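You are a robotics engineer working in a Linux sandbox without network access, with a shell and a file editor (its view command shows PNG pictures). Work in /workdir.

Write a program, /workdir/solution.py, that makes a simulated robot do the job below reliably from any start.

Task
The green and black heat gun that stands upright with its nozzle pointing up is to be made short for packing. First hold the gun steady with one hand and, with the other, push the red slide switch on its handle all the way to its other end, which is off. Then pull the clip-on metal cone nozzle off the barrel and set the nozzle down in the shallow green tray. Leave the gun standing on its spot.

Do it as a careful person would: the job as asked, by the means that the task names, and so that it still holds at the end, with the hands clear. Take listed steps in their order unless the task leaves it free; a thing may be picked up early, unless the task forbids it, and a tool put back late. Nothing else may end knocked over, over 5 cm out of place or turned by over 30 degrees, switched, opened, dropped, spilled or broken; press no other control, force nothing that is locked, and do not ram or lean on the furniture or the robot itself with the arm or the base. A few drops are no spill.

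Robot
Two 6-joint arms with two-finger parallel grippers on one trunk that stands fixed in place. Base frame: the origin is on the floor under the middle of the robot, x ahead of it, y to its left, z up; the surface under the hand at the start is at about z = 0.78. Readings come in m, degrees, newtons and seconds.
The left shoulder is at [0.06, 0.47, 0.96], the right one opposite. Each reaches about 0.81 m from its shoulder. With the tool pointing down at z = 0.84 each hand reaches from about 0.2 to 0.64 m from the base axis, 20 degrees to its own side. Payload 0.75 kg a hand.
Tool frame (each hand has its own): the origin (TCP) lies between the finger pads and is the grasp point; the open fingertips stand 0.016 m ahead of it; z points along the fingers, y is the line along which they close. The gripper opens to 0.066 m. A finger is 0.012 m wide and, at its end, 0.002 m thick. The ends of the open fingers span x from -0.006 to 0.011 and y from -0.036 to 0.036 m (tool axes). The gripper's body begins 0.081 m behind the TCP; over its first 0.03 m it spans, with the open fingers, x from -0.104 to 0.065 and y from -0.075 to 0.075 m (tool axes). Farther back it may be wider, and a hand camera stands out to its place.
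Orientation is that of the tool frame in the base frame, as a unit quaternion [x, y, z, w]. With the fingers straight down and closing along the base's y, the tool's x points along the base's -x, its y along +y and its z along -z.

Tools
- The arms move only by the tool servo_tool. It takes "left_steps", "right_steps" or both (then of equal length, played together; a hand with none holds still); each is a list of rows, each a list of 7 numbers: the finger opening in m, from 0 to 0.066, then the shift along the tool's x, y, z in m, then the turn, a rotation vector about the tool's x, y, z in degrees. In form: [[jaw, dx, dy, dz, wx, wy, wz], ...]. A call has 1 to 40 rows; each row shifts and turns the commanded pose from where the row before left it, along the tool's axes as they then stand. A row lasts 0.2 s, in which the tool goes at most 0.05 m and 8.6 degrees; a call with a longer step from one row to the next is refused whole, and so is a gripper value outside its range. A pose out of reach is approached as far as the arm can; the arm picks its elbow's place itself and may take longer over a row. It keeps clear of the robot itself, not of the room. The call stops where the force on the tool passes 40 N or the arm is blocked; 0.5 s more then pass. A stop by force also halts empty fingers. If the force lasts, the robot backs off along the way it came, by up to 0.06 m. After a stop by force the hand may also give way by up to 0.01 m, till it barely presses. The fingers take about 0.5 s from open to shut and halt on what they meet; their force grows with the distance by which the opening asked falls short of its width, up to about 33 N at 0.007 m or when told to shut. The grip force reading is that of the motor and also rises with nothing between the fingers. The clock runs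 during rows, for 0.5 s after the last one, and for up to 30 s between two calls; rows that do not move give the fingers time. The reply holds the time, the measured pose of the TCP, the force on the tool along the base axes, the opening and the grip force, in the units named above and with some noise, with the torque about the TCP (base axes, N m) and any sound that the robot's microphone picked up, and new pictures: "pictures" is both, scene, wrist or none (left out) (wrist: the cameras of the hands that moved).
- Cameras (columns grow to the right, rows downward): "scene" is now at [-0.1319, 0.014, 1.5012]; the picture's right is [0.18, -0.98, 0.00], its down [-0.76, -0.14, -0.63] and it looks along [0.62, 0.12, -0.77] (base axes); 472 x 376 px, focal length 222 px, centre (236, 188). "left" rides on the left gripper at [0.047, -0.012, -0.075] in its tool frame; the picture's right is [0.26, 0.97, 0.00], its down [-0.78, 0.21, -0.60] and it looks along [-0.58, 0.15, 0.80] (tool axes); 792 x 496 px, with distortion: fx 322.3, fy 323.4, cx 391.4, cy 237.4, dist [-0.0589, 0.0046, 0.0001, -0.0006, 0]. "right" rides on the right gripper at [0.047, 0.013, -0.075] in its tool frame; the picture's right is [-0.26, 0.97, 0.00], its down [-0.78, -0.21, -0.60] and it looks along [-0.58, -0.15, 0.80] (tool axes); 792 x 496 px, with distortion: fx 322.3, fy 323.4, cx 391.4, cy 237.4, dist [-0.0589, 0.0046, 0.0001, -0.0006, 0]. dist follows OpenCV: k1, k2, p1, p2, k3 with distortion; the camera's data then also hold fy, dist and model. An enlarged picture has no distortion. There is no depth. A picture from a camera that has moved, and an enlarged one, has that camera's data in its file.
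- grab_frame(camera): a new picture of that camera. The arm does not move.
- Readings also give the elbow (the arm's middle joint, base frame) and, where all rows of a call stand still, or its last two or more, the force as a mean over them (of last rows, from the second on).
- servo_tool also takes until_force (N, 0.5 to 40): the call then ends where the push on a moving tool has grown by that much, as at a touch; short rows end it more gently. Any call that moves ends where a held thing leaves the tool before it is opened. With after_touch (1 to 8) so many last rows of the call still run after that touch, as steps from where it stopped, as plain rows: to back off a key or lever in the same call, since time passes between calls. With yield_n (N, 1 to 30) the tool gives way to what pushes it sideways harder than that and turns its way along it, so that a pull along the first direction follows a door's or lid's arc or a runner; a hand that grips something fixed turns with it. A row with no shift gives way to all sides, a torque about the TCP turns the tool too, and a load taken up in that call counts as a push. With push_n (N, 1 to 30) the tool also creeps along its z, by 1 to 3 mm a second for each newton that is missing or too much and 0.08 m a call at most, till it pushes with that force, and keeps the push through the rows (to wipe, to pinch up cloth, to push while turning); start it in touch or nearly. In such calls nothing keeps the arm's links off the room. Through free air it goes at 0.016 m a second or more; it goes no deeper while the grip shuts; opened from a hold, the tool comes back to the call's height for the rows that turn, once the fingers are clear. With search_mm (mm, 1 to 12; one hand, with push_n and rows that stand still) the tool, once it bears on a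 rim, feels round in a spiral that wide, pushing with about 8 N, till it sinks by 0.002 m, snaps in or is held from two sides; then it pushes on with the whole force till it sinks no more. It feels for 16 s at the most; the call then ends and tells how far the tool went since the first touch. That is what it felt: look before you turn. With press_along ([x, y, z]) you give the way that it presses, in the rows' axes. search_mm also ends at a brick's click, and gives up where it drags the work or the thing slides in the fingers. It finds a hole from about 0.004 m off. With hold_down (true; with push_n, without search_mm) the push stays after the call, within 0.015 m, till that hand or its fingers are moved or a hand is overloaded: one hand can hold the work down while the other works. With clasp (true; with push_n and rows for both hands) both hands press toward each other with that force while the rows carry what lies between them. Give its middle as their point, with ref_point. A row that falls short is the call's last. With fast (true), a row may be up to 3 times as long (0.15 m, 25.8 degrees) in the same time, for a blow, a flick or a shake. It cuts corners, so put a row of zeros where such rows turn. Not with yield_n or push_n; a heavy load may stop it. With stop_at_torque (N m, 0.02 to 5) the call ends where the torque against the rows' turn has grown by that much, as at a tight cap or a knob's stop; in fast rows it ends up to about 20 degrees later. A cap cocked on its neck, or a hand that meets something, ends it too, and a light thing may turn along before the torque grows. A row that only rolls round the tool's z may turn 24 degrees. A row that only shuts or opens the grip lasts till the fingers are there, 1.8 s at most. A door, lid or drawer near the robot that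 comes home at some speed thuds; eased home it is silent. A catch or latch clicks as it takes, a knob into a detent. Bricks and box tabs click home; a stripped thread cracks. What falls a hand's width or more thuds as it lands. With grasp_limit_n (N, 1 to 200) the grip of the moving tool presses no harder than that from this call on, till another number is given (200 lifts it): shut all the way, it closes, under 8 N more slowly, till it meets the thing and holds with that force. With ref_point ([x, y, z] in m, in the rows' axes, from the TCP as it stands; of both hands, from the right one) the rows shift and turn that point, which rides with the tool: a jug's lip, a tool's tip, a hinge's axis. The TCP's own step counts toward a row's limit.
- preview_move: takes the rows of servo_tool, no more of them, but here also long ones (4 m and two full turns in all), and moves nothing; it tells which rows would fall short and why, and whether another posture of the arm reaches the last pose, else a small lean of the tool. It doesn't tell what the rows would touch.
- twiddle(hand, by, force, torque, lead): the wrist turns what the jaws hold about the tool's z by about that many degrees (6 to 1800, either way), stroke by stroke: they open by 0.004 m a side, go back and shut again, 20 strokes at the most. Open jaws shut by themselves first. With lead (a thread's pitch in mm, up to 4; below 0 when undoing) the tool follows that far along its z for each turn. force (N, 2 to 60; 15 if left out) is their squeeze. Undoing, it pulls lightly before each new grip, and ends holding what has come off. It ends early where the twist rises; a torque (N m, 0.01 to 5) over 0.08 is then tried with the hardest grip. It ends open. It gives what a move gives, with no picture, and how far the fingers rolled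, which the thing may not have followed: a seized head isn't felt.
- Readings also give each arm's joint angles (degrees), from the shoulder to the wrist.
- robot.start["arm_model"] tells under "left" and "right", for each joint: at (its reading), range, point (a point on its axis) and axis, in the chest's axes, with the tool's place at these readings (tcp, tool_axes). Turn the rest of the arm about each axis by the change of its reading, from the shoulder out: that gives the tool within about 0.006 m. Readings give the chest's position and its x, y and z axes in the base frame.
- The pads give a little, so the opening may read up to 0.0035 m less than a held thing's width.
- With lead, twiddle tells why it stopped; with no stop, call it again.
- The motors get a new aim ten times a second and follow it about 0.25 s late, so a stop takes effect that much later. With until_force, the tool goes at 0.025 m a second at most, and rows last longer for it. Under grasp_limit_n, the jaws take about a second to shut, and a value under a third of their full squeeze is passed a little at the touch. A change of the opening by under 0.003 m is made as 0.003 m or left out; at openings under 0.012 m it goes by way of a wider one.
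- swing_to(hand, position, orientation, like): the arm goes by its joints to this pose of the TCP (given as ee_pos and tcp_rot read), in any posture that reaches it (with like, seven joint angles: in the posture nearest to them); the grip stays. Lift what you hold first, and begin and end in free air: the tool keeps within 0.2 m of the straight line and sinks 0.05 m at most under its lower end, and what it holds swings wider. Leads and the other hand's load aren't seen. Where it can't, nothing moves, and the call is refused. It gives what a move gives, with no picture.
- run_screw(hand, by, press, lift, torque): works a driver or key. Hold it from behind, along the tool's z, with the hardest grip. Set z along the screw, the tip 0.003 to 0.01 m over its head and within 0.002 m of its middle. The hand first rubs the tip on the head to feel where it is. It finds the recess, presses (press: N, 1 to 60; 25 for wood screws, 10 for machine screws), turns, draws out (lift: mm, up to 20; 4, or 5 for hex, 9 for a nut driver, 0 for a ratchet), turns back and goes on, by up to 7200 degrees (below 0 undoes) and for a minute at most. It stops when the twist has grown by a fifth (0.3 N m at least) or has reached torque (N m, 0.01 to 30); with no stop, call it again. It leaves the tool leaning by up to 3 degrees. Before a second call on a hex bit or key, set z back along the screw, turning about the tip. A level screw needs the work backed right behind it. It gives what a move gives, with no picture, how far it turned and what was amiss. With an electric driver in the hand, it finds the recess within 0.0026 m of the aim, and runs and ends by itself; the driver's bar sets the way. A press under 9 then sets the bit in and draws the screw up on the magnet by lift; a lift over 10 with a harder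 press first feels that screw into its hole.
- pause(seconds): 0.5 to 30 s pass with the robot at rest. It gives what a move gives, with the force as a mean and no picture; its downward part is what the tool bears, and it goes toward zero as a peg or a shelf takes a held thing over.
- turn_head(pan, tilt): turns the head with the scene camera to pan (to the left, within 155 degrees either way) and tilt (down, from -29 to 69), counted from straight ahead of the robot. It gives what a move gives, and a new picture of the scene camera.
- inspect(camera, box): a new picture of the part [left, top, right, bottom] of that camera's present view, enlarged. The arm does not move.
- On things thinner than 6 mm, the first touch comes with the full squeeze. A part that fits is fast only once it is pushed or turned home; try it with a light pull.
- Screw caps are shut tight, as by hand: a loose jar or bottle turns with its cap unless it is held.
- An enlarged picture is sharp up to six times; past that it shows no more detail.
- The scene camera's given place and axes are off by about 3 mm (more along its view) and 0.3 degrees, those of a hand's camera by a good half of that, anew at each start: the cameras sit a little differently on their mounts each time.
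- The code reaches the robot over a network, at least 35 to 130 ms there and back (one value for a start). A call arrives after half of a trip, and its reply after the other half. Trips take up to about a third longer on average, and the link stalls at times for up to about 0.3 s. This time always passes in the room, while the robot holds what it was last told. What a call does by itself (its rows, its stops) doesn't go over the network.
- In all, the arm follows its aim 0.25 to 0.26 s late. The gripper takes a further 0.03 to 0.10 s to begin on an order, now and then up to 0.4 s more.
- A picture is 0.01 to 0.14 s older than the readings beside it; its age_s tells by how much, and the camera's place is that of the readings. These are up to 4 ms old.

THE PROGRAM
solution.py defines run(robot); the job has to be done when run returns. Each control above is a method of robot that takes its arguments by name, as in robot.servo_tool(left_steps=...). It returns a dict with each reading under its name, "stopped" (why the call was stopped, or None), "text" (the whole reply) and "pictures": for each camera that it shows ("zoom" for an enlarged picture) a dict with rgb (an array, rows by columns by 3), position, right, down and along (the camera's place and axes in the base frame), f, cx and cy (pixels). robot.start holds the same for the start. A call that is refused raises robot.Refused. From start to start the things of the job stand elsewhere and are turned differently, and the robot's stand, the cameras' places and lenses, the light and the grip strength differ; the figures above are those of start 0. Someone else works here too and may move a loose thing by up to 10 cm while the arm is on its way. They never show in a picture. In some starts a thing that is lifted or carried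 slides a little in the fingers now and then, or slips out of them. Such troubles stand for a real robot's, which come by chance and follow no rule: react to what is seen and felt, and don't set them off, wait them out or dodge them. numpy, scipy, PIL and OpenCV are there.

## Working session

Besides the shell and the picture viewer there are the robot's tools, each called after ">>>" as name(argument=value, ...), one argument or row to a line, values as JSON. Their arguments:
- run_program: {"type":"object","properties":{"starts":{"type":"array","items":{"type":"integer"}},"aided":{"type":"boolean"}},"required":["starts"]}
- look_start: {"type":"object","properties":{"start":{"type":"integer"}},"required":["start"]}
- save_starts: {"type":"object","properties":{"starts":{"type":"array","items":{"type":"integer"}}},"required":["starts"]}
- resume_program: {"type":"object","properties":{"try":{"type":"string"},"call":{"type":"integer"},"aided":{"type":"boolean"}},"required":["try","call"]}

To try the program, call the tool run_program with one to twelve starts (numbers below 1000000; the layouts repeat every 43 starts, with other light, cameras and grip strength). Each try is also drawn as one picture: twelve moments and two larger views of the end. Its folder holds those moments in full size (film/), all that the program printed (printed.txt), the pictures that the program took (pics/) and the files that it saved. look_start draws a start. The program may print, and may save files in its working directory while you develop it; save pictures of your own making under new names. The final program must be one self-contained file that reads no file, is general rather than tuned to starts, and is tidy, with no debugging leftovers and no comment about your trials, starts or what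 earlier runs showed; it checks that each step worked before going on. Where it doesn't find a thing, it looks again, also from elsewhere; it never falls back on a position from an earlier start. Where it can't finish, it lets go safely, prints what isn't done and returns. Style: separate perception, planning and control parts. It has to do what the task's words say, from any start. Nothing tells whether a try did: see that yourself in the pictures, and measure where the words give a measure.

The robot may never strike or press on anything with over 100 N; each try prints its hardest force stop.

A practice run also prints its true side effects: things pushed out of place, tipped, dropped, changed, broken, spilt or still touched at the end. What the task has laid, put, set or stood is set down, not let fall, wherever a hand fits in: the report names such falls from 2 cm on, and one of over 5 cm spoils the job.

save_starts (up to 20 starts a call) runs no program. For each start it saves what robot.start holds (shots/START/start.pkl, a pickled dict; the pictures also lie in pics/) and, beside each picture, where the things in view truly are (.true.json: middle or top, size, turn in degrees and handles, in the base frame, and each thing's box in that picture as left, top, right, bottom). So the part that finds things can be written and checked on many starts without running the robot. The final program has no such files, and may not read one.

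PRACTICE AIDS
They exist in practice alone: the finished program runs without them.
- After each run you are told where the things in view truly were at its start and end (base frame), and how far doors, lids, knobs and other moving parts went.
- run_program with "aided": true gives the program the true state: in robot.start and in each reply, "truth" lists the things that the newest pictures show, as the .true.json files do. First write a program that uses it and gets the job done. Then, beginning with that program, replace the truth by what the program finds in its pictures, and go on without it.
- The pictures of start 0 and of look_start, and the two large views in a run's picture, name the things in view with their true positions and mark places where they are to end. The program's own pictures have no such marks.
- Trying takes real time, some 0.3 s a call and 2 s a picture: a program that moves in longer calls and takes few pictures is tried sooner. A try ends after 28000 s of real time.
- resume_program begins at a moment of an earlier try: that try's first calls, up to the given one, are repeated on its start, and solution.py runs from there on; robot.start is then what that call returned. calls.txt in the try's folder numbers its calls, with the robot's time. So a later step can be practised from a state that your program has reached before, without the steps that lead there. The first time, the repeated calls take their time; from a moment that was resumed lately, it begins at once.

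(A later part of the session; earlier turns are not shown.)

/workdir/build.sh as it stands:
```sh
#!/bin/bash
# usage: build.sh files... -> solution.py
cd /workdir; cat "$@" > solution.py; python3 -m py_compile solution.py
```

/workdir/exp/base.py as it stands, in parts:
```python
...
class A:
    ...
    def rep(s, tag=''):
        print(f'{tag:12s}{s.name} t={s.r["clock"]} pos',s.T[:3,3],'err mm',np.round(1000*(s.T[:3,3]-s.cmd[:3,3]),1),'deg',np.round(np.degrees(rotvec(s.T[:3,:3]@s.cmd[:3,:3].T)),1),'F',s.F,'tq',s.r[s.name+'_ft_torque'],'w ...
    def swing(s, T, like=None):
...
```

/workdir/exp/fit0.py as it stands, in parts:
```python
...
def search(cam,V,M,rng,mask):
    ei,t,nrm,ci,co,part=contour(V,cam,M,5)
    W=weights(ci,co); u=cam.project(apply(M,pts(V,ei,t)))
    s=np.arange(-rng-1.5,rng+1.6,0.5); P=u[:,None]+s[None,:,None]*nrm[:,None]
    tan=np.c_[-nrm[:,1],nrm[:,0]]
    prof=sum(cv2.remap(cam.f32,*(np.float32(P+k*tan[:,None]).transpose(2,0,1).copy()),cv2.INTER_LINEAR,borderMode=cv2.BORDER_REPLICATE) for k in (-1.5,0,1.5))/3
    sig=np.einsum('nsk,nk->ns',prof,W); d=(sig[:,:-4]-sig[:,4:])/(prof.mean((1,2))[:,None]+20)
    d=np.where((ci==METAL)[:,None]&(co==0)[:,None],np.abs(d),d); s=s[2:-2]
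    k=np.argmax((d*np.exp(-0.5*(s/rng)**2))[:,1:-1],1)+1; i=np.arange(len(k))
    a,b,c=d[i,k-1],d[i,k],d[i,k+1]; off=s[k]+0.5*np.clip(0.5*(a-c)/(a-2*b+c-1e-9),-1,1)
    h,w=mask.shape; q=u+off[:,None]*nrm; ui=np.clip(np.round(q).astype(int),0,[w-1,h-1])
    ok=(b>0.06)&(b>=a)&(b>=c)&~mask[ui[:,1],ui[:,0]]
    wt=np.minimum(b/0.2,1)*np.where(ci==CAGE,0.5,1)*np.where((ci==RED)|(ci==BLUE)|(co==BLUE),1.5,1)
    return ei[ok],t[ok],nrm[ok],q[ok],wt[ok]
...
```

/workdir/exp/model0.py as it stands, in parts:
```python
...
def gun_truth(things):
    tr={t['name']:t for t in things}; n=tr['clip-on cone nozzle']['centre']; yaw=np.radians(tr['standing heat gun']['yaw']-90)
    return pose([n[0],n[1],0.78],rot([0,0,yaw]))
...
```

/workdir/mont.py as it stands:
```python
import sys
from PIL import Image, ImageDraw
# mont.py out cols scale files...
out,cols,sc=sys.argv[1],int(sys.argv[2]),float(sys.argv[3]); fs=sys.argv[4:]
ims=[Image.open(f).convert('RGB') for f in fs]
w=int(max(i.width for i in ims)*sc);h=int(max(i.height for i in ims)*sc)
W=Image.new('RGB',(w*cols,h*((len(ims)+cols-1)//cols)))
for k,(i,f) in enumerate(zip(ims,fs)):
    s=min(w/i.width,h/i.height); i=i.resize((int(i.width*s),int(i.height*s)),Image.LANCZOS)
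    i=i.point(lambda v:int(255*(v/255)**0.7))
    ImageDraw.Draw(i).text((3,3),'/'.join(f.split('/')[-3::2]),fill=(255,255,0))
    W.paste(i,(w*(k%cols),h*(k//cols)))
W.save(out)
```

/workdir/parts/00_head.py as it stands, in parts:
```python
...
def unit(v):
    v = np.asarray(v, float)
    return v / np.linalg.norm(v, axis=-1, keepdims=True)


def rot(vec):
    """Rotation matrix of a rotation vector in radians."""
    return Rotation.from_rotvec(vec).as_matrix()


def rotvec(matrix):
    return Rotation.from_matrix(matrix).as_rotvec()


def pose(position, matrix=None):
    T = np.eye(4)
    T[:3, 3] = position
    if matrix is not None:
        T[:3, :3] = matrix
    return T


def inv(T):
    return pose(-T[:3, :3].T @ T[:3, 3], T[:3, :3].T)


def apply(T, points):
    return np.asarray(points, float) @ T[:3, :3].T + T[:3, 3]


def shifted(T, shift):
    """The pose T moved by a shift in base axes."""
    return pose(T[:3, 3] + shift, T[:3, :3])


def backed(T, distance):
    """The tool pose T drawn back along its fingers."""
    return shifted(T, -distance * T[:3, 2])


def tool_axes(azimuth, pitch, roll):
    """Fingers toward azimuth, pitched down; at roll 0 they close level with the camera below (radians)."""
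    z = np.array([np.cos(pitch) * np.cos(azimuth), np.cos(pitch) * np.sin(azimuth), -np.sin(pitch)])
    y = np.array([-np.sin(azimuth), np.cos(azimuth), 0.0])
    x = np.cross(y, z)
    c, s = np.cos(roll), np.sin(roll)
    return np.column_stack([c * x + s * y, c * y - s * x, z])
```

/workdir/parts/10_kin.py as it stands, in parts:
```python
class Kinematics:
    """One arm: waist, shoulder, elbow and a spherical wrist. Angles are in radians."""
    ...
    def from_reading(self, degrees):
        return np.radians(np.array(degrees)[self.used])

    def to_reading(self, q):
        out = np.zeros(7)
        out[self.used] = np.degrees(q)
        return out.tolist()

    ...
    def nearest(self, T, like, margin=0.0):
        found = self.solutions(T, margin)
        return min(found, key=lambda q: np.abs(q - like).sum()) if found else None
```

```bash
cd /workdir
cat >> parts/10_kin.py <<'E'

    def jacobian(self, q):
        """Shift of the TCP for each joint's turn."""
        here = self.forward(q)[0][:3, 3]
        return np.column_stack([(self.forward(q + 1e-6 * step)[0][:3, 3] - here) / 1e-6 for step in np.eye(6)])
E
cat > parts/20_shapes.py <<'E'


# ----------------------------------------------------------------------------------------------
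# Shapes. The gun's frame stands on the bench under the barrel, with x along the handle.
# ----------------------------------------------------------------------------------------------

BACKGROUND, BLACK, GREEN, RED, BLUE, METAL, CAGE = range(7)

SLOPE = 0.411
SLIDE = np.array([-np.cos(SLOPE), 0.0, np.sin(SLOPE)])
SLIDE_NORMAL = np.array([np.sin(SLOPE), 0.0, np.cos(SLOPE)])
SWITCH_ON = np.array([0.0761, 0.0, 0.0886])
SWITCH_HALF = np.array([0.006, 0.0081, 0.0072])
SWITCH_TRAVEL = 0.016
HANDLE = pose([0, 0, 0.0883], rot([0, np.pi / 2 + 0.397, 0]))
BARREL_WIDTH = 0.056
COLLAR_WIDTH = 0.039
NOZZLE_FOOT = 0.236
NOZZLE_PROFILE = [(0.0, 0.0194), (0.0023, 0.0194), (0.009, 0.0194), (0.0158, 0.0194),
                  (0.0432, 0.0063), (0.06, 0.0048)]
TRAY_HALF = np.array([0.12, 0.085])
TRAY_HEIGHT, TRAY_FLOOR = 0.03, 0.004


def oval(a, b=None, power=2.0):
    t = np.arange(24) * np.pi / 12
    c, s = np.cos(t), np.sin(t)
    r = (np.abs(c) ** power + np.abs(s) ** power) ** (-1 / power)
    return np.column_stack([a * r * c, (b or a) * r * s])


def octagon(a, b, cut):
    half = np.array([[a, b - cut], [a - cut, b], [cut - a, b], [-a, b - cut]])
    return np.vstack([half, -half])


def loft(sections, colours, place=np.eye(4)):
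    """Closed mesh through (height, outline) sections: corners, triangles and their colours."""
    k, n = len(sections[0][1]), len(sections)
    corners = np.vstack([np.c_[xy, np.full(k, z)] for z, xy in sections]
                        + [[0, 0, sections[0][0]], [0, 0, sections[-1][0]]])
    faces, paint = [], []
    for j in range(k):
        after = (j + 1) % k
        for i in range(n - 1):
            a, b = i * k + j, i * k + after
            faces += [(a, b, b + k), (a, b + k, a + k)]
            paint += [colours[i]] * 2
        faces += [(n * k, after, j), (n * k + 1, (n - 1) * k + j, (n - 1) * k + after)]
        paint += [colours[0], colours[-1]]
    return apply(place, corners), np.array(faces), np.array(paint)


def block(half, cut, colour, place):
    a, b, h = half
    end, side = octagon(a - cut, b - cut, 1e-5), octagon(a, b, cut)
    return loft([(-h, end), (cut - h, side), (h - cut, side), (h, end)], [colour] * 3, place)


def nozzle_part(place=np.eye(4)):
    return loft([(z, oval(r)) for z, r in NOZZLE_PROFILE], [METAL, BLUE, METAL, METAL, METAL], place)


def switch_part(slid):
    return block(SWITCH_HALF, 0.0022, RED, pose(SWITCH_ON + slid * SLIDE, rot([0, SLOPE, 0])))


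def gun_shape(slid=0.0, nozzle=True):
    """The gun with its switch slid so far toward off (None leaves the switch out)."""
    parts = [
        loft([(0, oval(0.0305, 0.0315, 3.2)), (0.0146, oval(0.0362, power=3.2)), (0.0939, oval(0.036, power=3.2)),
              (0.123, oval(0.0364, 0.039, 2.3)), (0.1547, oval(0.0291)), (0.195, oval(0.0279)),
              (0.2285, oval(0.027))], [BLACK, GREEN, BLACK, BLACK, BLACK, CAGE]),
        loft([(0.02, oval(0.0238, 0.0197, 2.6)), (0.0541, oval(0.0238, 0.0197, 2.6)),
              (0.11, oval(0.0243, 0.0207, 2.6)), (0.1513, oval(0.0225, 0.0194, 2.6))], [GREEN, BLACK, BLACK], HANDLE),
        block([0.0109, 0.0355, 0.025], 0.0065, BLACK, pose([0.1548, 0, 0.025])),
        loft([(0.2285, oval(0.017)), (NOZZLE_FOOT if nozzle else 0.252, oval(0.017))], [METAL])]
    if slid is not None:
        parts.append(switch_part(slid))
    if nozzle:
        parts.append(nozzle_part(pose([0, 0, NOZZLE_FOOT])))
    return Shape(parts)


class Shape:
    """A coloured triangle mesh that tells which of its edges a camera sees."""

    def __init__(self, parts):
        first = np.cumsum([0] + [len(corners) for corners, _, _ in parts])
        self.corners = np.vstack([p[0] for p in parts])
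        self.faces = np.vstack([p[1] + n for p, n in zip(parts, first)])
        self.paint = np.concatenate([p[2] for p in parts])
        sides = np.sort(self.faces[:, [0, 1, 1, 2, 2, 0]].reshape(-1, 2), axis=1)
        order = np.lexsort(sides.T)
        self.edges, self.edge_faces = sides[order[::2]], (order // 3).reshape(-1, 2)

    def outline(self, view, place, spacing=5):
        """Points on the visible silhouette and colour borders, their outward directions in the
        picture, and the colours inside and outside of them."""
        Q = apply(inv(view.T) @ place, self.corners)
        a, b, c = (Q[self.faces[:, i]] for i in range(3))
        normal = np.cross(b - a, c - a)
        offset = np.sum(normal * a, axis=1)
        front = offset < 0
        one, two = self.edge_faces.T
        border = front[one] & front[two] & (self.paint[one] != self.paint[two])
        drawn = np.flatnonzero(((front[one] != front[two]) | border) & (Q[self.edges, 2].min(axis=1) > 0.02))
        uv = view.project(Q)
        run = uv[self.edges[:, 1]] - uv[self.edges[:, 0]]
        length = np.minimum(np.linalg.norm(run[drawn], axis=1), 40 * spacing)
        ends = np.cumsum(length)
        marks = np.arange(spacing / 2, length.sum(), spacing)
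        index = np.searchsorted(ends, marks)
        edge, t = drawn[index], ((ends[index] - marks) / length[index])[:, None]
        start, end = self.edges[edge].T
        X = Q[start] * (1 - t) + Q[end] * t
        a, b, c = a[front], b[front], c[front]
        through = (X @ np.cross(a, b).T <= 0) & (X @ np.cross(b, c).T <= 0) & (X @ np.cross(c, a).T <= 0)
        depth = offset[front] / (X @ normal[front].T - 1e-18)
        covered = (through & (depth > 0) & (depth < 1 - 0.002 / np.linalg.norm(X, axis=1)[:, None])).any(axis=1)
        keep = ~covered & view.contains(view.project(X), 4)
        edge, t, start, end = edge[keep], t[keep], start[keep], end[keep]
        inner = np.where(front[one[edge]], one[edge], two[edge])
        outer = one[edge] + two[edge] - inner
        outward = unit(run[edge][:, ::-1] * [1, -1] + 1e-9)
        outward *= -np.sign(np.sum(outward * (uv[self.faces[inner]].mean(axis=1) - uv[start]), axis=1))[:, None]
        points = self.corners[start] * (1 - t) + self.corners[end] * t
        return points, outward, self.paint[inner], np.where(front[outer], self.paint[outer], BACKGROUND)


# A finger's cross-sections in the tool frame: z, lowest x, highest x, thickness.
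FINGER = [(0.016, -0.002, 0.010, 0.003), (-0.04, -0.015, 0.024, 0.02),
          (-0.05, -0.018, 0.033, 0.023), (-0.07, -0.02, 0.033, 0.023)]


def finger_pieces(opening, pad=0.0):
    """Convex pieces of both fingers, as corner points in the tool frame."""
    return [np.array([[x, side * (opening / 2 + y), z + pad]
                      for z, low, high, thick in pair
                      for x in np.linspace(low - pad, high + pad, 3) for y in (-pad, thick + pad)])
            for side in (1, -1) for pair in zip(FINGER, FINGER[1:])]
E
cat > parts/30_vision.py <<'E'


# ----------------------------------------------------------------------------------------------
# Perception
# ----------------------------------------------------------------------------------------------

class View:
    """A picture with its camera's data."""

    def __init__(self, picture):
        self.rgb = cv2.GaussianBlur(np.float32(picture['rgb']), (0, 0), 0.7)
        self.size = np.array(self.rgb.shape[1::-1])
        self.focal = np.array([picture['f'], picture.get('fy', picture['f'])])
        self.centre = np.array([picture['cx'], picture['cy']]) - 0.5
        self.dist = np.array(picture.get('dist', np.zeros(5)), float)
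        axes = np.column_stack([picture['right'], picture['down'], picture['along']])
        self.T = pose(picture['position'], Rotation.from_matrix(axes).as_matrix())
        self.hidden = np.zeros(self.rgb.shape[:2], np.uint8)

    def project(self, points):
        """Pixels of points in the camera's frame."""
        xy = points[..., :2] / np.maximum(points[..., 2:], 1e-3)
        r2 = np.minimum(np.sum(xy * xy, axis=-1, keepdims=True), 4.0)
        return self.focal * xy * (1 + r2 * (self.dist[0] + r2 * self.dist[1])) + self.centre

    def pixels(self, points):
        """Pixels of points in the base frame."""
        return self.project(apply(inv(self.T), points))

    def rays(self, pixels):
        """Directions in the base frame that these pixels look along."""
        seen = xy = (np.asarray(pixels, float) - self.centre) / self.focal
        for _ in range(6):
            r2 = np.sum(xy * xy, axis=-1, keepdims=True)
            xy = seen / (1 + r2 * (self.dist[0] + r2 * self.dist[1]))
        return unit(np.concatenate([xy, np.ones_like(xy[..., :1])], axis=-1)) @ self.T[:3, :3].T

    def contains(self, pixels, margin=0):
        return np.all((pixels >= margin) & (pixels <= self.size - 1 - margin), axis=-1)

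    def sample(self, image, pixels):
        """Values of an image of this view's size at the nearest pixels."""
        at = np.clip(np.round(pixels).astype(int), 0, self.size - 1)
        return image[at[..., 1], at[..., 0]]

    def hide(self, pieces, place=np.eye(4)):
        """Marks what these convex pieces cover as not to be trusted."""
        for piece in pieces:
            points = apply(inv(self.T) @ place, piece)
            points = points[points[:, 2] > 0.005]
            if len(points) > 2:
                hull = cv2.convexHull(np.clip(self.project(points), -4000, 4000).astype(np.int32))
                cv2.fillConvexPoly(self.hidden, hull, 1)

    def free(self, pixels):
        return self.contains(pixels) & (self.sample(self.hidden, pixels) == 0)


DARKNESS = np.array([-1, -1, -1]) / 3
TINTS = {GREEN: np.array([-0.5, 1, -0.5]), BLUE: np.array([-1.5, 0, 1.5]), RED: np.array([1, -0.5, -0.5])}


def edge_signals(inner, outer):
    """For each outline point, the mix of colour channels that should fall on the way outward."""
    mix = np.outer(outer == BACKGROUND, DARKNESS)
    for colour, tint in TINTS.items():
        mix[inner == colour] = tint
        mix[outer == colour] = -tint
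    return mix


def find_edges(view, shape, place, reach):
    """Looks across the predicted outline, reach pixels either way, for the edges of the picture.
    Returns the outline's points, their directions, the pixels found and each one's weight."""
    points, outward, inner, outer = shape.outline(view, place)
    mix, pixels = edge_signals(inner, outer), view.pixels(apply(place, points))
    use = mix.any(axis=1) & view.free(pixels)
    points, outward, inner, outer, mix, pixels = (v[use] for v in (points, outward, inner, outer, mix, pixels))
    if not use.any():
        return points, outward, pixels, np.zeros(0)
    steps = np.arange(-reach - 1.5, reach + 1.6, 0.5)
    across = pixels[:, None] + steps[:, None] * outward[:, None]
    along = (outward[:, ::-1] * [1, -1])[:, None]
    profile = sum(cv2.remap(view.rgb, np.float32(across + k * along), None, cv2.INTER_LINEAR,
                            borderMode=cv2.BORDER_REPLICATE) for k in (-1.5, 0, 1.5)) / 3
    signal = np.einsum('nsk,nk->ns', profile, mix)
    fall = (signal[:, :-4] - signal[:, 4:]) / (profile.mean(axis=(1, 2))[:, None] + 20)
    fall = np.where(((inner == METAL) & (outer == BACKGROUND))[:, None], np.abs(fall), fall)
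    steps = steps[2:-2]
    row = np.arange(len(fall))
    best = np.argmax((fall * np.exp(-0.5 * (steps / reach) ** 2))[:, 1:-1], axis=1) + 1
    before, peak, after = fall[row, best - 1], fall[row, best], fall[row, best + 1]
    offset = steps[best] + 0.5 * np.clip(0.5 * (before - after) / (before - 2 * peak + after - 1e-9), -1, 1)
    found = pixels + offset[:, None] * outward
    clear = (peak > 0.06) & (peak >= before) & (peak >= after) & view.free(found)
    trust = np.select([inner == CAGE, (inner == RED) | (inner == BLUE) | (outer == BLUE)], [0.5, 1.5], 1.0)
    return points, outward, found, clear * np.minimum(peak / 0.2, 1) * trust


def best_shifts(view, shape, place, reach, count):
    """The shifts in the picture, up to reach pixels, at which the outline matches best, with their scores."""
    points, outward, inner, outer = shape.outline(view, place, 8)
    pixels, mix = view.pixels(apply(place, points)), edge_signals(inner, outer)
    pad = int(reach) + 12
    soft = np.pad(cv2.GaussianBlur(view.rgb, (0, 0), 3), ((pad, pad), (pad, pad), (0, 0)), 'edge')
    level = soft.mean(axis=2) + 20
    tinted, dark, free = soft / level[..., None], -0.5 * np.log(level), np.pad(view.hidden == 0, pad)
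    shifts = np.arange(-(int(reach) // 3), int(reach) // 3 + 1) * 3
    score = np.zeros((len(shifts), len(shifts)))
    for pixel, way, channels, colour in zip(pixels, outward, mix, inner):
        if channels.any() and (colour != METAL or channels.sum() == 0):
            inside, outside = (np.ix_(v + pad + shifts, u + pad + shifts)
                               for u, v in np.round([pixel - 5 * way, pixel + 5 * way]).astype(int))
            fall = dark[inside] - dark[outside] if channels.sum() else (tinted[inside] - tinted[outside]) @ channels
            score += np.clip(fall / 0.25, -0.3, 1) * (free[inside] & free[outside]) * (3 if colour == RED else 1)
    rows, columns = np.nonzero(score == ndimage.maximum_filter(score, 5))
    order = np.argsort(-score[rows, columns])[:count]
    return [(np.array([shifts[columns[i]], shifts[rows[i]]]), score[rows[i], columns[i]]) for i in order]


class Fit:
    """A shape's pose as found in a picture, the share of its outline that matched, and how many points did."""

    def __init__(self, place, share, support):
        self.place, self.share, self.support = place, share, support


def refine_pose(view, shape, prior, pivot, spread, start=None, reaches=(12, 8, 5, 3, 3)):
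    """Fits the outline to the picture. The pose may leave the prior by a turn about the pivot and a
    shift; spread holds the six standard deviations of these, in base axes."""
    def moved(x):
        turn = rot(x[:3])
        return pose(pivot + x[3:] - turn @ pivot, turn) @ prior

    spread, x = np.asarray(spread, float), np.zeros(6)
    if start is not None:
        change = start @ inv(prior)
        x = np.r_[rotvec(change[:3, :3]), apply(change, pivot) - pivot]
    share = support = 0
    for reach in reaches:
        points, outward, found, weight = find_edges(view, shape, moved(x), reach)
        if np.count_nonzero(weight) < 12:
            return Fit(prior, 0, 0)

        def misses(x):
            return np.sum((view.pixels(apply(moved(x), points)) - found) * outward, axis=1)

        miss, scale = misses(x), reach / 4
        slopes = np.column_stack([(misses(x + 1e-6 * e) - miss) / 1e-6 for e in np.eye(6)])
        step = np.zeros(6)
        for i in range(10):
            soft = scale * (3 if i < 2 else 1)
            w = 0.3 * weight ** 2 / (soft ** 2 + (miss + slopes @ step) ** 2)
            step = np.linalg.solve(slopes.T @ (slopes * w[:, None]) + np.diag(spread ** -2),
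                                   -slopes.T @ (w * miss) - x / spread ** 2)
        x = x + step
        matched = (np.abs(misses(x)) < 1.5) & (weight > 0)
        share, support = matched.mean(), int(matched.sum())
    return Fit(moved(x), share, support)


def search_pose(view, shape, prior, pivot, spread, reach):
    """Like refine_pose, for a prior that may be reach pixels off."""
    points = shape.outline(view, prior, 8)[0]
    if len(points) < 10:
        return Fit(prior, 0, 0)
    eye, middle = view.T[:3, 3], apply(prior, points.mean(axis=0))
    pixel, distance = view.pixels(middle), np.linalg.norm(middle - eye)
    fits = [refine_pose(view, shape, prior, pivot, spread,
                        shifted(prior, eye + distance * view.rays(pixel + shift) - middle), (16, 12, 8, 5, 3, 3))
            for shift, _ in best_shifts(view, shape, prior, reach, 3)]
    return max(fits, key=lambda fit: fit.support * fit.share)
E
cat > parts/50_arm.py <<'E'


# ----------------------------------------------------------------------------------------------
# Control
# ----------------------------------------------------------------------------------------------

OPEN = 0.066


class Arm:
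    """Moves one arm. Friction lets each joint rest anywhere in a band round its aim, so the aims
    sent are set ahead of the wanted path by the edge of that band."""

    def __init__(self, robot, name, start):
        self.robot, self.name = robot, name
        self.kin = Kinematics(start['arm_model'][name], np.array(start['chest position']))
        self.read(start)
        self.jaw = OPEN
        self.aim, self.bias = self.T.copy(), np.zeros(6)

    def read(self, reply):
        self.reply = reply
        self.T = pose(reply[self.name + '_ee_pos'], Rotation.from_quat(reply[self.name + '_tcp_rot']).as_matrix())
        self.q = self.kin.from_reading(reply[self.name + '_joint angles'])
        self.force = np.array(reply[self.name + '_contact_force'])
        self.width = reply[self.name + '_grip_width']

    def joints(self, T, like=None):
        q = self.kin.nearest(T, self.q if like is None else like)
        if q is None:
            raise Trouble(f'the {self.name} arm cannot reach a pose')
        return q

    def band(self, q):
        """Reading minus aim for each joint while it turns forward and while it turns back."""
        T, _, wrist = self.kin.forward(q)
        near, far = (np.linalg.norm((p - self.kin.shoulder)[:2]) for p in (wrist, T[:3, 3]))
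        forward = np.radians([-0.16, 1.3 * (near - 0.27), 0.02, -0.2, -0.03, -0.2])
        back = np.radians([0.16, 2.8 * near + 1.8 * far, 0.82, 0.2, 0.38, 0.2])
        return forward + self.bias, back + self.bias

    def lag(self):
        here = self.kin.nearest(self.T, self.q)
        aimed = self.kin.nearest(self.aim, self.q)
        return np.mean(self.band(self.q), axis=0) if here is None or aimed is None else here - aimed

    def learn_bias(self):
        lag = self.lag()
        self.bias += lag - np.clip(lag, *self.band(self.q))

    def aims_along(self, poses):
        """Aims that carry the tool through these poses."""
        q, lag, aims = self.joints(self.T), self.lag(), []
        for T in poses:
            target = self.joints(T, q)
            forward, back = self.band(target)
            turning = np.clip((target - q) / np.radians(0.05), -1, 1)
            edge = np.where(turning > 0, forward, back)
            lag = np.clip(lag + np.abs(turning) * (edge - lag), forward, back)
            if not aims:
                aims.append(self.kin.forward(q - lag)[0])
            q = target
            aims.append(self.kin.forward(q - lag)[0])
        return aims

    def rows(self, aims):
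        """Rows of servo_tool that lead through these aims."""
        rows = []
        for goal in aims:
            for T in line(self.aim, goal, 0.045, 8.0):
                step = inv(self.aim) @ T
                rows.append([self.jaw, *step[:3, 3].tolist(), *np.degrees(rotvec(step[:3, :3])).tolist()])
                self.aim = T
        return rows

    def send(self, aims, **options):
        """Runs through the aims. Tells whether the arm was let go all the way."""
        for first in range(0, len(aims), 18):
            self.read(self.robot.servo_tool(**{self.name + '_steps': self.rows(aims[first:first + 18])}, **options))
            if self.reply['stopped']:
                self.bias = np.zeros(6)
                self.aim = self.kin.forward(self.q - np.mean(self.band(self.q), axis=0))[0]
                return False
        return True

    def move(self, T, step=0.015, via=()):
        """Goes in straight lines through free air."""
        poses = []
        for goal in (*via, T):
            poses += line(poses[-1] if poses else self.T, goal, step, 5.0)
        done = self.send(self.aims_along(poses))
        self.learn_bias()
        return done

    def settle(self, T, tolerance=0.001, step=0.01):
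        """Goes to a pose and corrects until the reading is close to it."""
        for _ in range(4):
            if not self.move(T, step) or np.linalg.norm(self.T[:3, 3] - T[:3, 3]) < tolerance:
                break
        return np.linalg.norm(self.T[:3, 3] - T[:3, 3])

    def swing(self, q):
        """Goes to a posture by the joints."""
        T = self.kin.forward(q)[0]
        self.read(self.robot.swing_to(hand=self.name, position=T[:3, 3].tolist(), like=self.kin.to_reading(q),
                                      orientation=Rotation.from_matrix(T[:3, :3]).as_quat().tolist()))
        self.aim, self.bias = T, np.zeros(6)
        self.learn_bias()

    def grip(self, opening, **options):
        self.jaw = opening
        self.send([self.aim] * 2, **options)

    def view(self):
        """A picture of the hand's camera with its own fingers masked."""
        view = View(self.robot.grab_frame(camera=self.name)['pictures'][self.name])
        view.hide(finger_pieces(self.width, 0.002), self.T)
        return view
E
cat >> parts/00_head.py <<'E'


def line(start, end, step, degrees):
    """Poses from just after start up to end, at most step metres and so many degrees apart."""
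    shift, turn = end[:3, 3] - start[:3, 3], rotvec(start[:3, :3].T @ end[:3, :3])
    count = int(max(1, np.ceil(np.linalg.norm(shift) / step), np.ceil(np.degrees(np.linalg.norm(turn)) / degrees)))
    return [pose(start[:3, 3] + shift * t, start[:3, :3] @ rot(turn * t)) for t in np.arange(1, count + 1) / count]


class Trouble(Exception):
    """A step could not be done."""
E
cat > exp/util.py <<'E'

np.set_printoptions(precision=4, suppress=True, linewidth=200)
from PIL import Image
def truth_of(reply):
    return {th['name']+('T' if 'top' in th else ''):th for th in reply.get('truth',[])}
def gun_truth(reply):
    tr=truth_of(reply); g=tr['standing heat gun']; yaw=np.radians(g['yaw']-90); R=rot([0,0,yaw])
    if 'clip-on cone nozzle' in tr: n=tr['clip-on cone nozzle']['centre']
    else: n=np.array(g['centre'])-0.065*R[:,0]
    return pose([n[0],n[1],0.78],R)
def tstr(reply):
    tr=truth_of(reply); g=tr.get('standing heat gun',{}); n=tr.get('clip-on cone nozzle',{})
    return f"gun {g.get('centre')} y{g.get('yaw')} t{g.get('tilt')} sw {tr.get('standing heat gun switch',{}).get('now')} noz {n.get('centre')} t{n.get('tilt')}"
def overlay(view,shape,place,name=None):
    im=(255*(view.rgb/255.)**0.7).astype(np.uint8); im[view.hidden>0]=im[view.hidden>0]*[1,0.8,0.8]
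    for u in view.pixels(apply(place,shape.outline(view,place,3)[0])): im[int(round(u[1])),int(round(u[0]))]=(255,255,0)
    if name: Image.fromarray(im).save(name)
    return im
def montage(ims,cols,fn):
    h=max(i.shape[0] for i in ims);w=max(i.shape[1] for i in ims)
    W=np.zeros((h*((len(ims)+cols-1)//cols),w*cols,3),np.uint8)
    for k,i in enumerate(ims): W[h*(k//cols):h*(k//cols)+i.shape[0],w*(k%cols):w*(k%cols)+i.shape[1]]=i
    Image.fromarray(W).save(fn)
def rep(a,tag,T=None):
    e='' if T is None else f'err {np.round(1000*(a.T[:3,3]-T[:3,3]),1)}'
    print(f'{tag:9s}{a.name[0]} t={a.reply["clock"]}',a.T[:3,3],e,'F',a.force,'w',a.width,a.reply[a.name+'_grip_force'],a.reply['stopped'] or '',tstr(a.reply))
E
cat > exp/e4.py <<'E'
NV=[0]
def look(a,G,shape,wide=False):
    v=a.view()
    f=search_pose(v,shape,G,a.T[:3,3],[.05]*3+[.01]*3,70) if wide else refine_pose(v,shape,G,a.T[:3,3],[.02]*3+[.004]*3)
    NV[0]+=1; overlay(v,shape,f.place,f'ov{NV[0]:02d}.png'); d=f.place@inv(G)
    print('  look',NV[0],a.name,'share %.2f'%f.share,f.support,'d mm',np.round(1000*(apply(d,a.T[:3,3])-a.T[:3,3]),1),'deg',np.round(np.degrees(rotvec(d[:3,:3])),1))
    return f.place
def az_of(a,p):
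    d=p-a.kin.shoulder; return np.arctan2(d[1],d[0])
def run(robot):
    G=gun_truth(robot.start); L,R=Arm(robot,'left',robot.start),Arm(robot,'right',robot.start); shape=gun_shape()
    H=inv(G)@pose(G[:3,3]+[0,0,0.175],tool_axes(az_of(R,G[:3,3]),np.radians(0),0)); H=H@pose([-0.004,0,0.004])
    R.swing(R.joints(backed(G@H,0.10),np.radians([50,0,120,0,-30,0]))); GR=G
    R.settle(backed(GR@H,0.10),0.003); rep(R,'pre',backed(GR@H,0.10)); GR=look(R,GR,shape,True)
    for back in (0.055,0.04,0.015,0.0):
        T=backed(GR@H,back); R.settle(T); rep(R,'near',T); GR=look(R,GR,shape)
    R.grip(0.0); rep(R,'grip'); GR=look(R,GR,shape)
    R.send([R.aim]*3); rep(R,'grip')
    for i in range(3):
        R.send([shifted(R.aim,[0,0,-0.005])]); rep(R,'down')
    tip=SWITCH_ON-SLIDE*0.006+SLIDE_NORMAL*0.0
    Rp=G[:3,:3].T@tool_axes(np.radians(-35),np.radians(35),0)
    P=pose(tip-Rp@[0.004,0,0.016],Rp)
    pre=shifted(P,-SLIDE*0.02+SLIDE_NORMAL*0.012)
    L.swing(L.joints(backed(G@pre,0.08))); GL=G; print(np.degrees(L.q))
    L.settle(backed(GL@pre,0.08),0.003); GL=look(L,GL,shape,True)
    L.settle(backed(GL@pre,0.03),0.003); GL=look(L,GL,shape)
    L.grip(0.0)
    T=GL@pre; L.settle(T); rep(L,'pre',T); GL=look(L,GL,shape)
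    T=GL@shifted(P,-SLIDE*0.006); L.settle(T); rep(L,'pre',T); GL=look(L,GL,shape)
    T=GL@shifted(P,-SLIDE*0.003); L.move(T); rep(L,'pre',T)
    for i in range(12):
        L.send([shifted(L.aim,GL[:3,:3]@SLIDE*0.005)],pictures='scene' if i%3==0 else 'none'); R.read(L.reply)
        print('push',i,'tip',np.round(1000*(apply(inv(GL)@L.T,[0.004,0,0.016])-tip)@np.c_[SLIDE,[0,1,0],SLIDE_NORMAL],1),'F',L.force,'R',R.T[:3,3],R.force,tstr(L.reply),L.reply['stopped'],L.reply.get('sound'))
        if L.reply['stopped']: break
    look(L,GL,shape)
E
./build.sh parts/00_head.py parts/10_kin.py parts/20_shapes.py parts/30_vision.py parts/50_arm.py exp/util.py exp/e4.py
```

```text
(no output)
```

>>> run_program(
  starts=[0],
  aided=true,
)

```text
start 0: the program ran to its end; ended at 53 s after 56 calls; force stops 0; side effects: gun stand is still touched; gun stand switch is still touched; picture: runs/007_start0/film.png
truly, at the start (base frame, m): standing heat gun middle [0.431, -0.027, 0.906], turned -74.0 degrees; standing heat gun switch middle [0.42, -0.03, 0.868], slid to 0.016 (shut 0.0, open 0.016); clip-on cone nozzle middle [0.493, -0.009, 1.046], turned -74.0 degrees; passed tray top [0.36, 0.246, 0.784], turned 5.0 degrees; passed tray middle [0.36, 0.246, 0.795], turned 5.0 degrees
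truly, at the end (base frame, m): standing heat gun middle [0.459, -0.044, 0.909], turned -80.0 degrees; standing heat gun switch middle [0.463, -0.041, 0.878], slid to -0.0 (shut 0.0, open 0.016); clip-on cone nozzle middle [0.524, -0.043, 1.05], turned -80.0 degrees; passed tray top [0.36, 0.246, 0.784], turned 5.0 degrees; passed tray middle [0.36, 0.246, 0.795], turned 5.0 degrees; parts tray middle [0.39, -0.419, 0.84], turned 89.0 degrees
truly, parts that move: standing heat gun switch slides from 0 (shut) to 16 (open) mm: 16 at the start, -0 to 16 on the way, -0 at the end
w 0.0158 noz [0.509, -0.023, 1.046] t0
  look 10 left share 0.51 87 d mm [ 0.1 -0.6  0.1] deg [ 0.1  0.4 -0.7]
pre      l t=44.2 [ 0.4335 -0.025   0.8781] err [-2.4 -0.9 -0.8] F [-7.4  3.6 -0.2] w 0.0 23.9  gun [0.446, -0.037, 0.906] y-78.0 t0 sw 0.0154 noz [0.509, -0.024, 1.047] t0
push 0 tip [1.6 0.1 0.6] F [-6.3  4.9 -0.7] R [ 0.5181 -0.0156  0.9608] [ 1.  -0.7  3.4] gun [0.446, -0.037, 0.906] y-78.0 t0 sw 0.0079 noz [0.51, -0.024, 1.047] t0 None None
push 1 tip [ 8.6 -0.1  0.8] F [-5.9  5.9  0.9] R [ 0.5183 -0.0159  0.9609] [ 0.3 -0.3  2.5] gun [0.446, -0.037, 0.906] y-78.0 t0 sw 0.0007 noz [0.51, -0.024, 1.047] t0 None None
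push 2 tip [10.8  2.5  3.6] F [-9.4  6.9  2.4] R [ 0.5193 -0.0169  0.9608] [2.  0.2 2.4] gun [0.447, -0.038, 0.906] y-78.0 t0 sw -0.0 noz [0.511, -0.025, 1.047] t0 None None
push 3 tip [12.5  3.8  4.9] F [-10.5   7.    1.4] R [ 0.5195 -0.017   0.9609] [2.5 0.2 3.8] gun [0.447, -0.038, 0.906] y-78.0 t0 sw -0.0 noz [0.511, -0.025, 1.047] t0 None None
push 4 tip [13.6  4.1  5.5] F [-15.2  11.2   1.3] R [ 0.5202 -0.0182  0.9613] [ 1.9 -1.3  2.7] gun [0.448, -0.038, 0.906] y-79.0 t1 sw -0.0 noz [0.512, -0.027, 1.047] t1 None None
push 5 tip [14.8  5.2  5.7] F [-16.3  11.1   1.4] R [ 0.5218 -0.0192  0.9617] [ 1.6 -1.6  3.4] gun [0.449, -0.039, 0.907] y-79.0 t1 sw -0.0 noz [0.514, -0.029, 1.047] t1 None None
push 6 tip [16.7  6.3  5.8] F [-18.8  11.2   1.6] R [ 0.5237 -0.0212  0.9619] [ 3.4 -1.6  3.9] gun [0.451, -0.04, 0.907] y-79.0 t2 sw -0.0 noz [0.516, -0.032, 1.048] t2 None None
push 7 tip [18.2  8.2  5.3] F [-20.4  10.9   2.7] R [ 0.5257 -0.0233  0.9625] [ 6.4 -0.5  2.4] gun [0.453, -0.041, 0.907] y-79.0 t2 sw -0.0 noz [0.518, -0.035, 1.048] t2 None None
push 8 tip [19.3  8.8  5.4] F [-21.1  12.4  -0.2] R [ 0.527  -0.0242  0.9626] [ 5.9 -0.6  3.1] gun [0.454, -0.042, 0.908] y-80.0 t3 sw -0.0 noz [0.519, -0.036, 1.048] t3 None None
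push 9 tip [20.8 10.6  5.1] F [-22.8  12.   -0.4] R [ 0.5292 -0.0264  0.963 ] [ 7.4 -1.3  3.6] gun [0.456, -0.043, 0.908] y-80.0 t3 sw -0.0 noz [0.521, -0.039, 1.048] t3 None None
push 10 tip [22.9 11.7  5.2] F [-25.7  13.2  -0.9] R [ 0.5314 -0.028   0.9637] [10.2  0.5  3.8] gun [0.458, -0.044, 0.908] y-80.0 t4 sw -0.0 noz [0.523, -0.041, 1.049] t4 None None
push 11 tip [24.  12.2  5.2] F [-24.9  12.3  -0.8] R [ 0.5325 -0.0289  0.9647] [12.   0.4  4. ] gun [0.459, -0.044, 0.909] y-80.0 t4 sw -0.0 noz [0.524, -0.043, 1.05] t4 None None
  look 11 left share 0.18 32 d mm [ 1.5 -1.1  1.5] deg [ 0.4 -1.2 -1.2]
```

```bash
cd /workdir; head -28 runs/007_start0/printed.txt | cut -c1-220; python3 mont.py m1.png 3 0.66 runs/007_start0/ov{01,03,05,06,07,08,09,10,11}.png
```

```text
pre      r t=5.6 [ 0.4271 -0.0797  0.9593] err [-0.2 -0.7  0.3] F [ 7.6 11.2 -8.5] w 0.0659 0.0  gun [0.445, -0.035, 0.906] y-78.0 t0 sw 0.016 noz [0.509, -0.022, 1.046] t0
  look 1 right share 0.48 81 d mm [18.  -5.9 -2.3] deg [ 1.   1.2 -2.3]
near     r t=8.9 [ 0.478  -0.0529  0.957 ] err [0.6 0.5 0.4] F [-10.5  -9.2   4.4] w 0.0659 0.0  gun [0.445, -0.035, 0.906] y-78.0 t0 sw None noz [0.509, -0.022, 1.046] t0
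  look 2 right share 0.42 84 d mm [0.5 0.1 3.4] deg [-0.4  0.2  0.1]
near     r t=13.2 [ 0.4892 -0.0425  0.959 ] err [ 0.6  0.3 -0.8] F [10.7 10.8 -7.9] w 0.0659 0.0  gun [0.445, -0.035, 0.906] y-78.0 t0 sw None noz [0.509, -0.022, 1.046] t0
  look 3 right share 0.33 77 d mm [0.6 0.7 0.9] deg [ 0.5 -0.1  0. ]
near     r t=17.7 [ 0.5072 -0.0241  0.9628] err [0.2 0.4 2.1] F [-2.1  0.3 -7.2] w 0.0659 0.1  gun [0.445, -0.035, 0.906] y-78.0 t0 sw None noz [0.509, -0.022, 1.046] t0
  look 4 right share 0.33 67 d mm [-0.8 -0.2 -0.6] deg [ 0.9 -0.5  0. ]
near     r t=22.1 [ 0.5172 -0.0138  0.9608] err [0.3 0.4 0.5] F [10.8 12.3 -6.6] w 0.0659 0.1  gun [0.445, -0.035, 0.906] y-78.0 t0 sw None noz [0.509, -0.022, 1.046] t0
  look 5 right share 0.37 63 d mm [-1.  -1.2 -3.2] deg [-0.9  0.7  0. ]
grip     r t=23.5 [ 0.5169 -0.0138  0.9609]  F [ 9.9 11.9 -4.7] w 0.0551 33.0  gun [0.445, -0.035, 0.906] y-78.0 t0 sw None noz [0.508, -0.022, 1.046] t0
  look 6 right share 0.38 60 d mm [-0.1 -0.2  0.2] deg [0.1 0.2 0.1]
grip     r t=24.9 [ 0.5168 -0.0139  0.9609]  F [10.3 11.8 -4.1] w 0.0551 33.3  gun [0.445, -0.035, 0.906] y-78.0 t0 sw None noz [0.508, -0.022, 1.046] t0
down     r t=25.7 [ 0.5166 -0.0139  0.9607]  F [ 9.5 11.9  0. ] w 0.0551 33.0  gun [0.444, -0.036, 0.906] y-78.0 t0 sw None noz [0.508, -0.022, 1.047] t0
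down     r t=26.5 [ 0.5165 -0.0144  0.9608]  F [ 4.   5.5 -0.8] w 0.0551 33.3  gun [0.444, -0.036, 0.906] y-78.0 t0 sw None noz [0.508, -0.023, 1.047] t0
down     r t=27.2 [ 0.5164 -0.0147  0.9609]  F [-6.1 -5.5  4.3] w 0.0551 32.5  gun [0.444, -0.036, 0.906] y-78.0 t0 sw None noz [0.508, -0.023, 1.047] t0
[ 69.8  19.5 107.7 -83.4  28.7 104.7]
  look 7 left share 0.55 155 d mm [31.5  8.   1.2] deg [ 0.7 -0.2 -1.7]
  look 8 left share 0.51 164 d mm [-0.5 -2.5  0.3] deg [-0.2 -0.1 -0.2]
pre      l t=38.4 [ 0.414  -0.0269  0.8835] err [0.5 0.4 0.5] F [-7.6 13.5  4.1] w 0.0 23.3  gun [0.444, -0.036, 0.906] y-78.0 t0 sw 0.016 noz [0.508, -0.022, 1.046] t0
  look 9 left share 0.60 95 d mm [ 2.5 -0.8  0.2] deg [ 0.   1.1 -1. ]
pre      l t=43.0 [ 0.4324 -0.0248  0.878 ] err [-0.7 -0.8  0.3] F [ 3.  -6.6  0.2] w 0.0 23.9  gun [0.445, -0.036, 0.906] y-78.0 t0 sw 0.0158 noz [0.509, -0.023, 1.046] t0
  look 10 left share 0.51 87 d mm [ 0.1 -0.6  0.1] deg [ 0.1  0.4 -0.7]
pre      l t=44.2 [ 0.4335 -0.025   0.8781] err [-2.4 -0.9 -0.8] F [-7.4  3.6 -0.2] w 0.0 23.9  gun [0.446, -0.037, 0.906] y-78.0 t0 sw 0.0154 noz [0.509, -0.024, 1.047] t0
push 0 tip [1.6 0.1 0.6] F [-6.3  4.9 -0.7] R [ 0.5181 -0.0156  0.9608] [ 1.  -0.7  3.4] gun [0.446, -0.037, 0.906] y-78.0 t0 sw 0.0079 noz [0.51, -0.024, 1.047] t0 None None
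push 1 tip [ 8.6 -0.1  0.8] F [-5.9  5.9  0.9] R [ 0.5183 -0.0159  0.9609] [ 0.3 -0.3  2.5] gun [0.446, -0.037, 0.906] y-78.0 t0 sw 0.0007 noz [0.51, -0.024, 1.047] t0 None None
push 2 tip [10.8  2.5  3.6] F [-9.4  6.9  2.4] R [ 0.5193 -0.0169  0.9608] [2.  0.2 2.4] gun [0.447, -0.038, 0.906] y-78.0 t0 sw -0.0 noz [0.511, -0.025, 1.047] t0 None None
push 3 tip [12.5  3.8  4.9] F [-10.5   7.    1.4] R [ 0.5195 -0.017   0.9609] [2.5 0.2 3.8] gun [0.447, -0.038, 0.906] y-78.0 t0 sw -0.0 noz [0.511, -0.025, 1.047] t0 None None
```

View /workdir/m1.png

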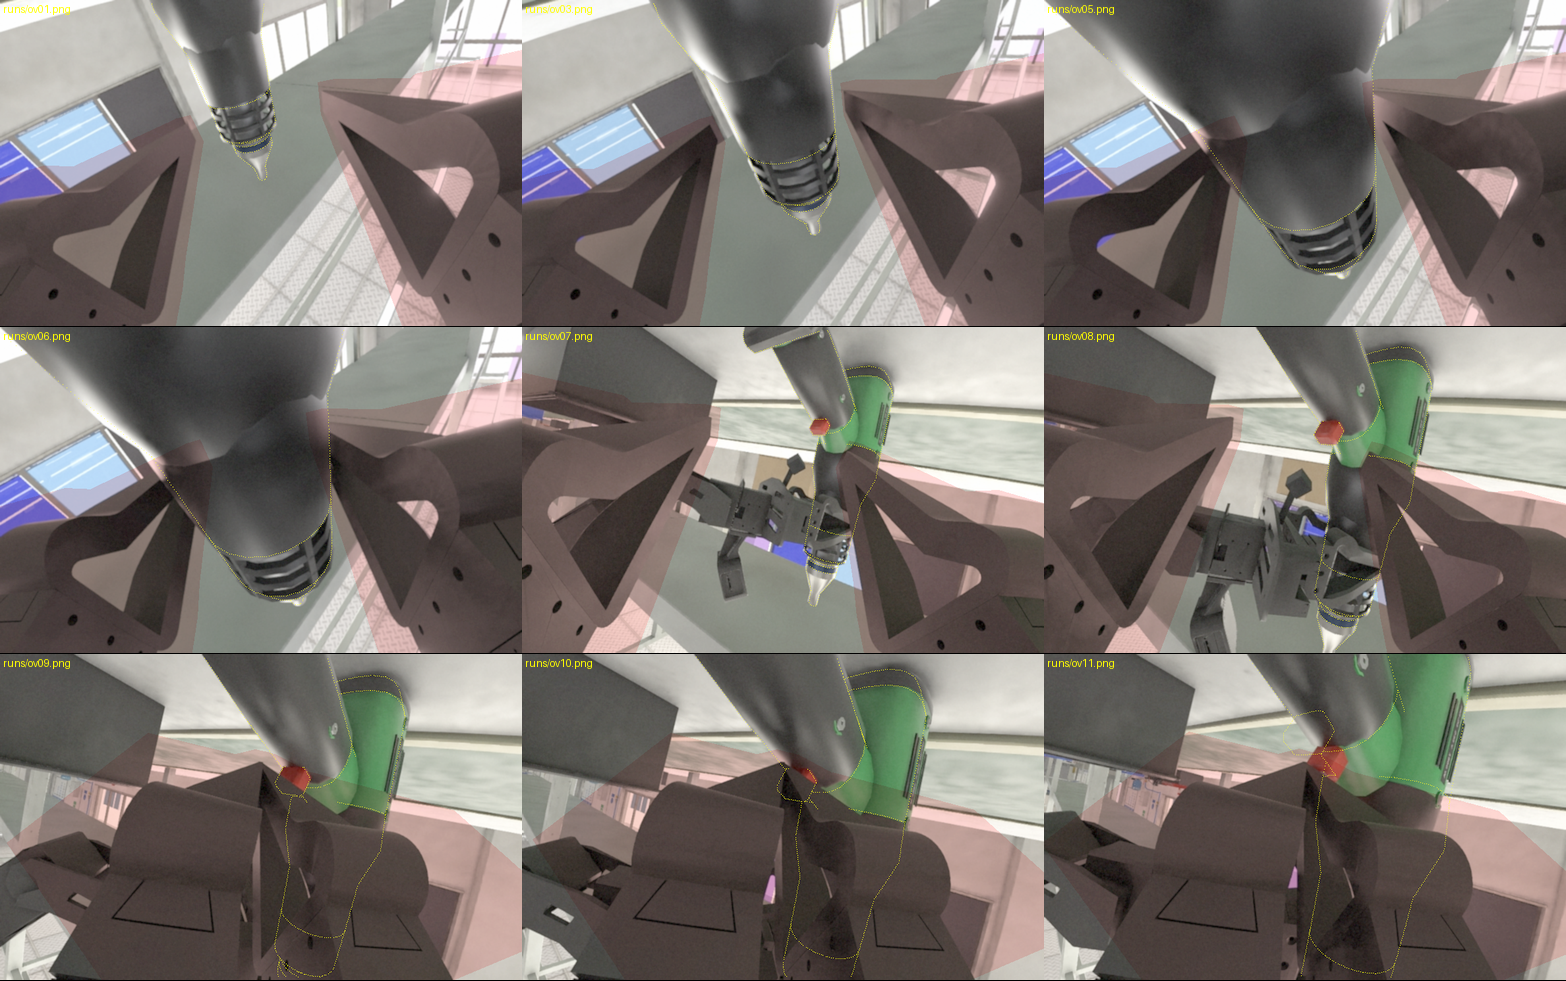

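```bash
cd /workdir; python3 - <<'E'
s=open('exp/e4.py').read()
a=s.index('    for i in range(12):')
s=s[:a]+'''    for i in range(10):
        L.send([shifted(L.aim,GL[:3,:3]@SLIDE*0.005)]); R.read(L.reply)
        print('push',i,'tip',np.round(1000*(apply(inv(GL)@L.T,[0.004,0,0.016])-tip)@np.c_[SLIDE,[0,1,0],SLIDE_NORMAL],1),'F',L.force,tstr(L.reply),L.reply['stopped'])
        if L.reply['stopped'] or truth_of(L.reply).get('standing heat gun switch',{}).get('now',1)<0.0005: break
    L.move(backed(GL@pre,0.06),via=[GL@pre]); L.grip(OPEN); shape=gun_shape(0.016); GL=look(L,GL,shape)
    Rn=inv(G)[:3,:3]@tool_axes(az_of(L,G[:3,3]),np.radians(35),0)
    N=pose(np.array([0,0,0.246])-Rn@[0.004,0,0.003],Rn)
    L.swing(L.joints(backed(GL@N,0.10)))
    L.settle(backed(GL@N,0.08),0.003); GL=look(L,GL,shape,True)
    for back in (0.04,0.015,0.0):
        T=backed(GL@N,back); L.settle(T); rep(L,'near',T); GL=look(L,GL,shape)
    L.grip(0.0); rep(L,'grip'); look(L,GL,shape); z0=L.T[2,3]
    for i in range(14):
        L.send([shifted(L.aim,[0,0,0.006])],pictures='scene'); R.read(L.reply)
        print('pull',i,'dz %.1f'%(1000*(L.T[2,3]-z0)),'w',L.width,'F',L.force,'R',R.T[2,3],R.force,tstr(L.reply),L.reply['stopped'],[l for l in L.reply['text'].split('\\n') if 'sound' in l or 'hear' in l or 'click' in l])
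        if L.reply['stopped'] or L.T[2,3]-z0>0.04: break
    look(L,GL,shape)
'''
s=s.replace("for back in (0.055,0.04,0.015,0.0):","for back in (0.055,0.02,0.0):").replace("rep(R,'near',T); ","").replace("; rep(L,'pre',T)","").replace("; rep(R,'down')","")
s=s.replace("    print('  look'","    if wide: print('  look'")
open('exp/e5.py','w').write(s)
E
./build.sh parts/00_head.py parts/10_kin.py parts/20_shapes.py parts/30_vision.py parts/50_arm.py exp/util.py exp/e5.py
```

```text
(no output)
```

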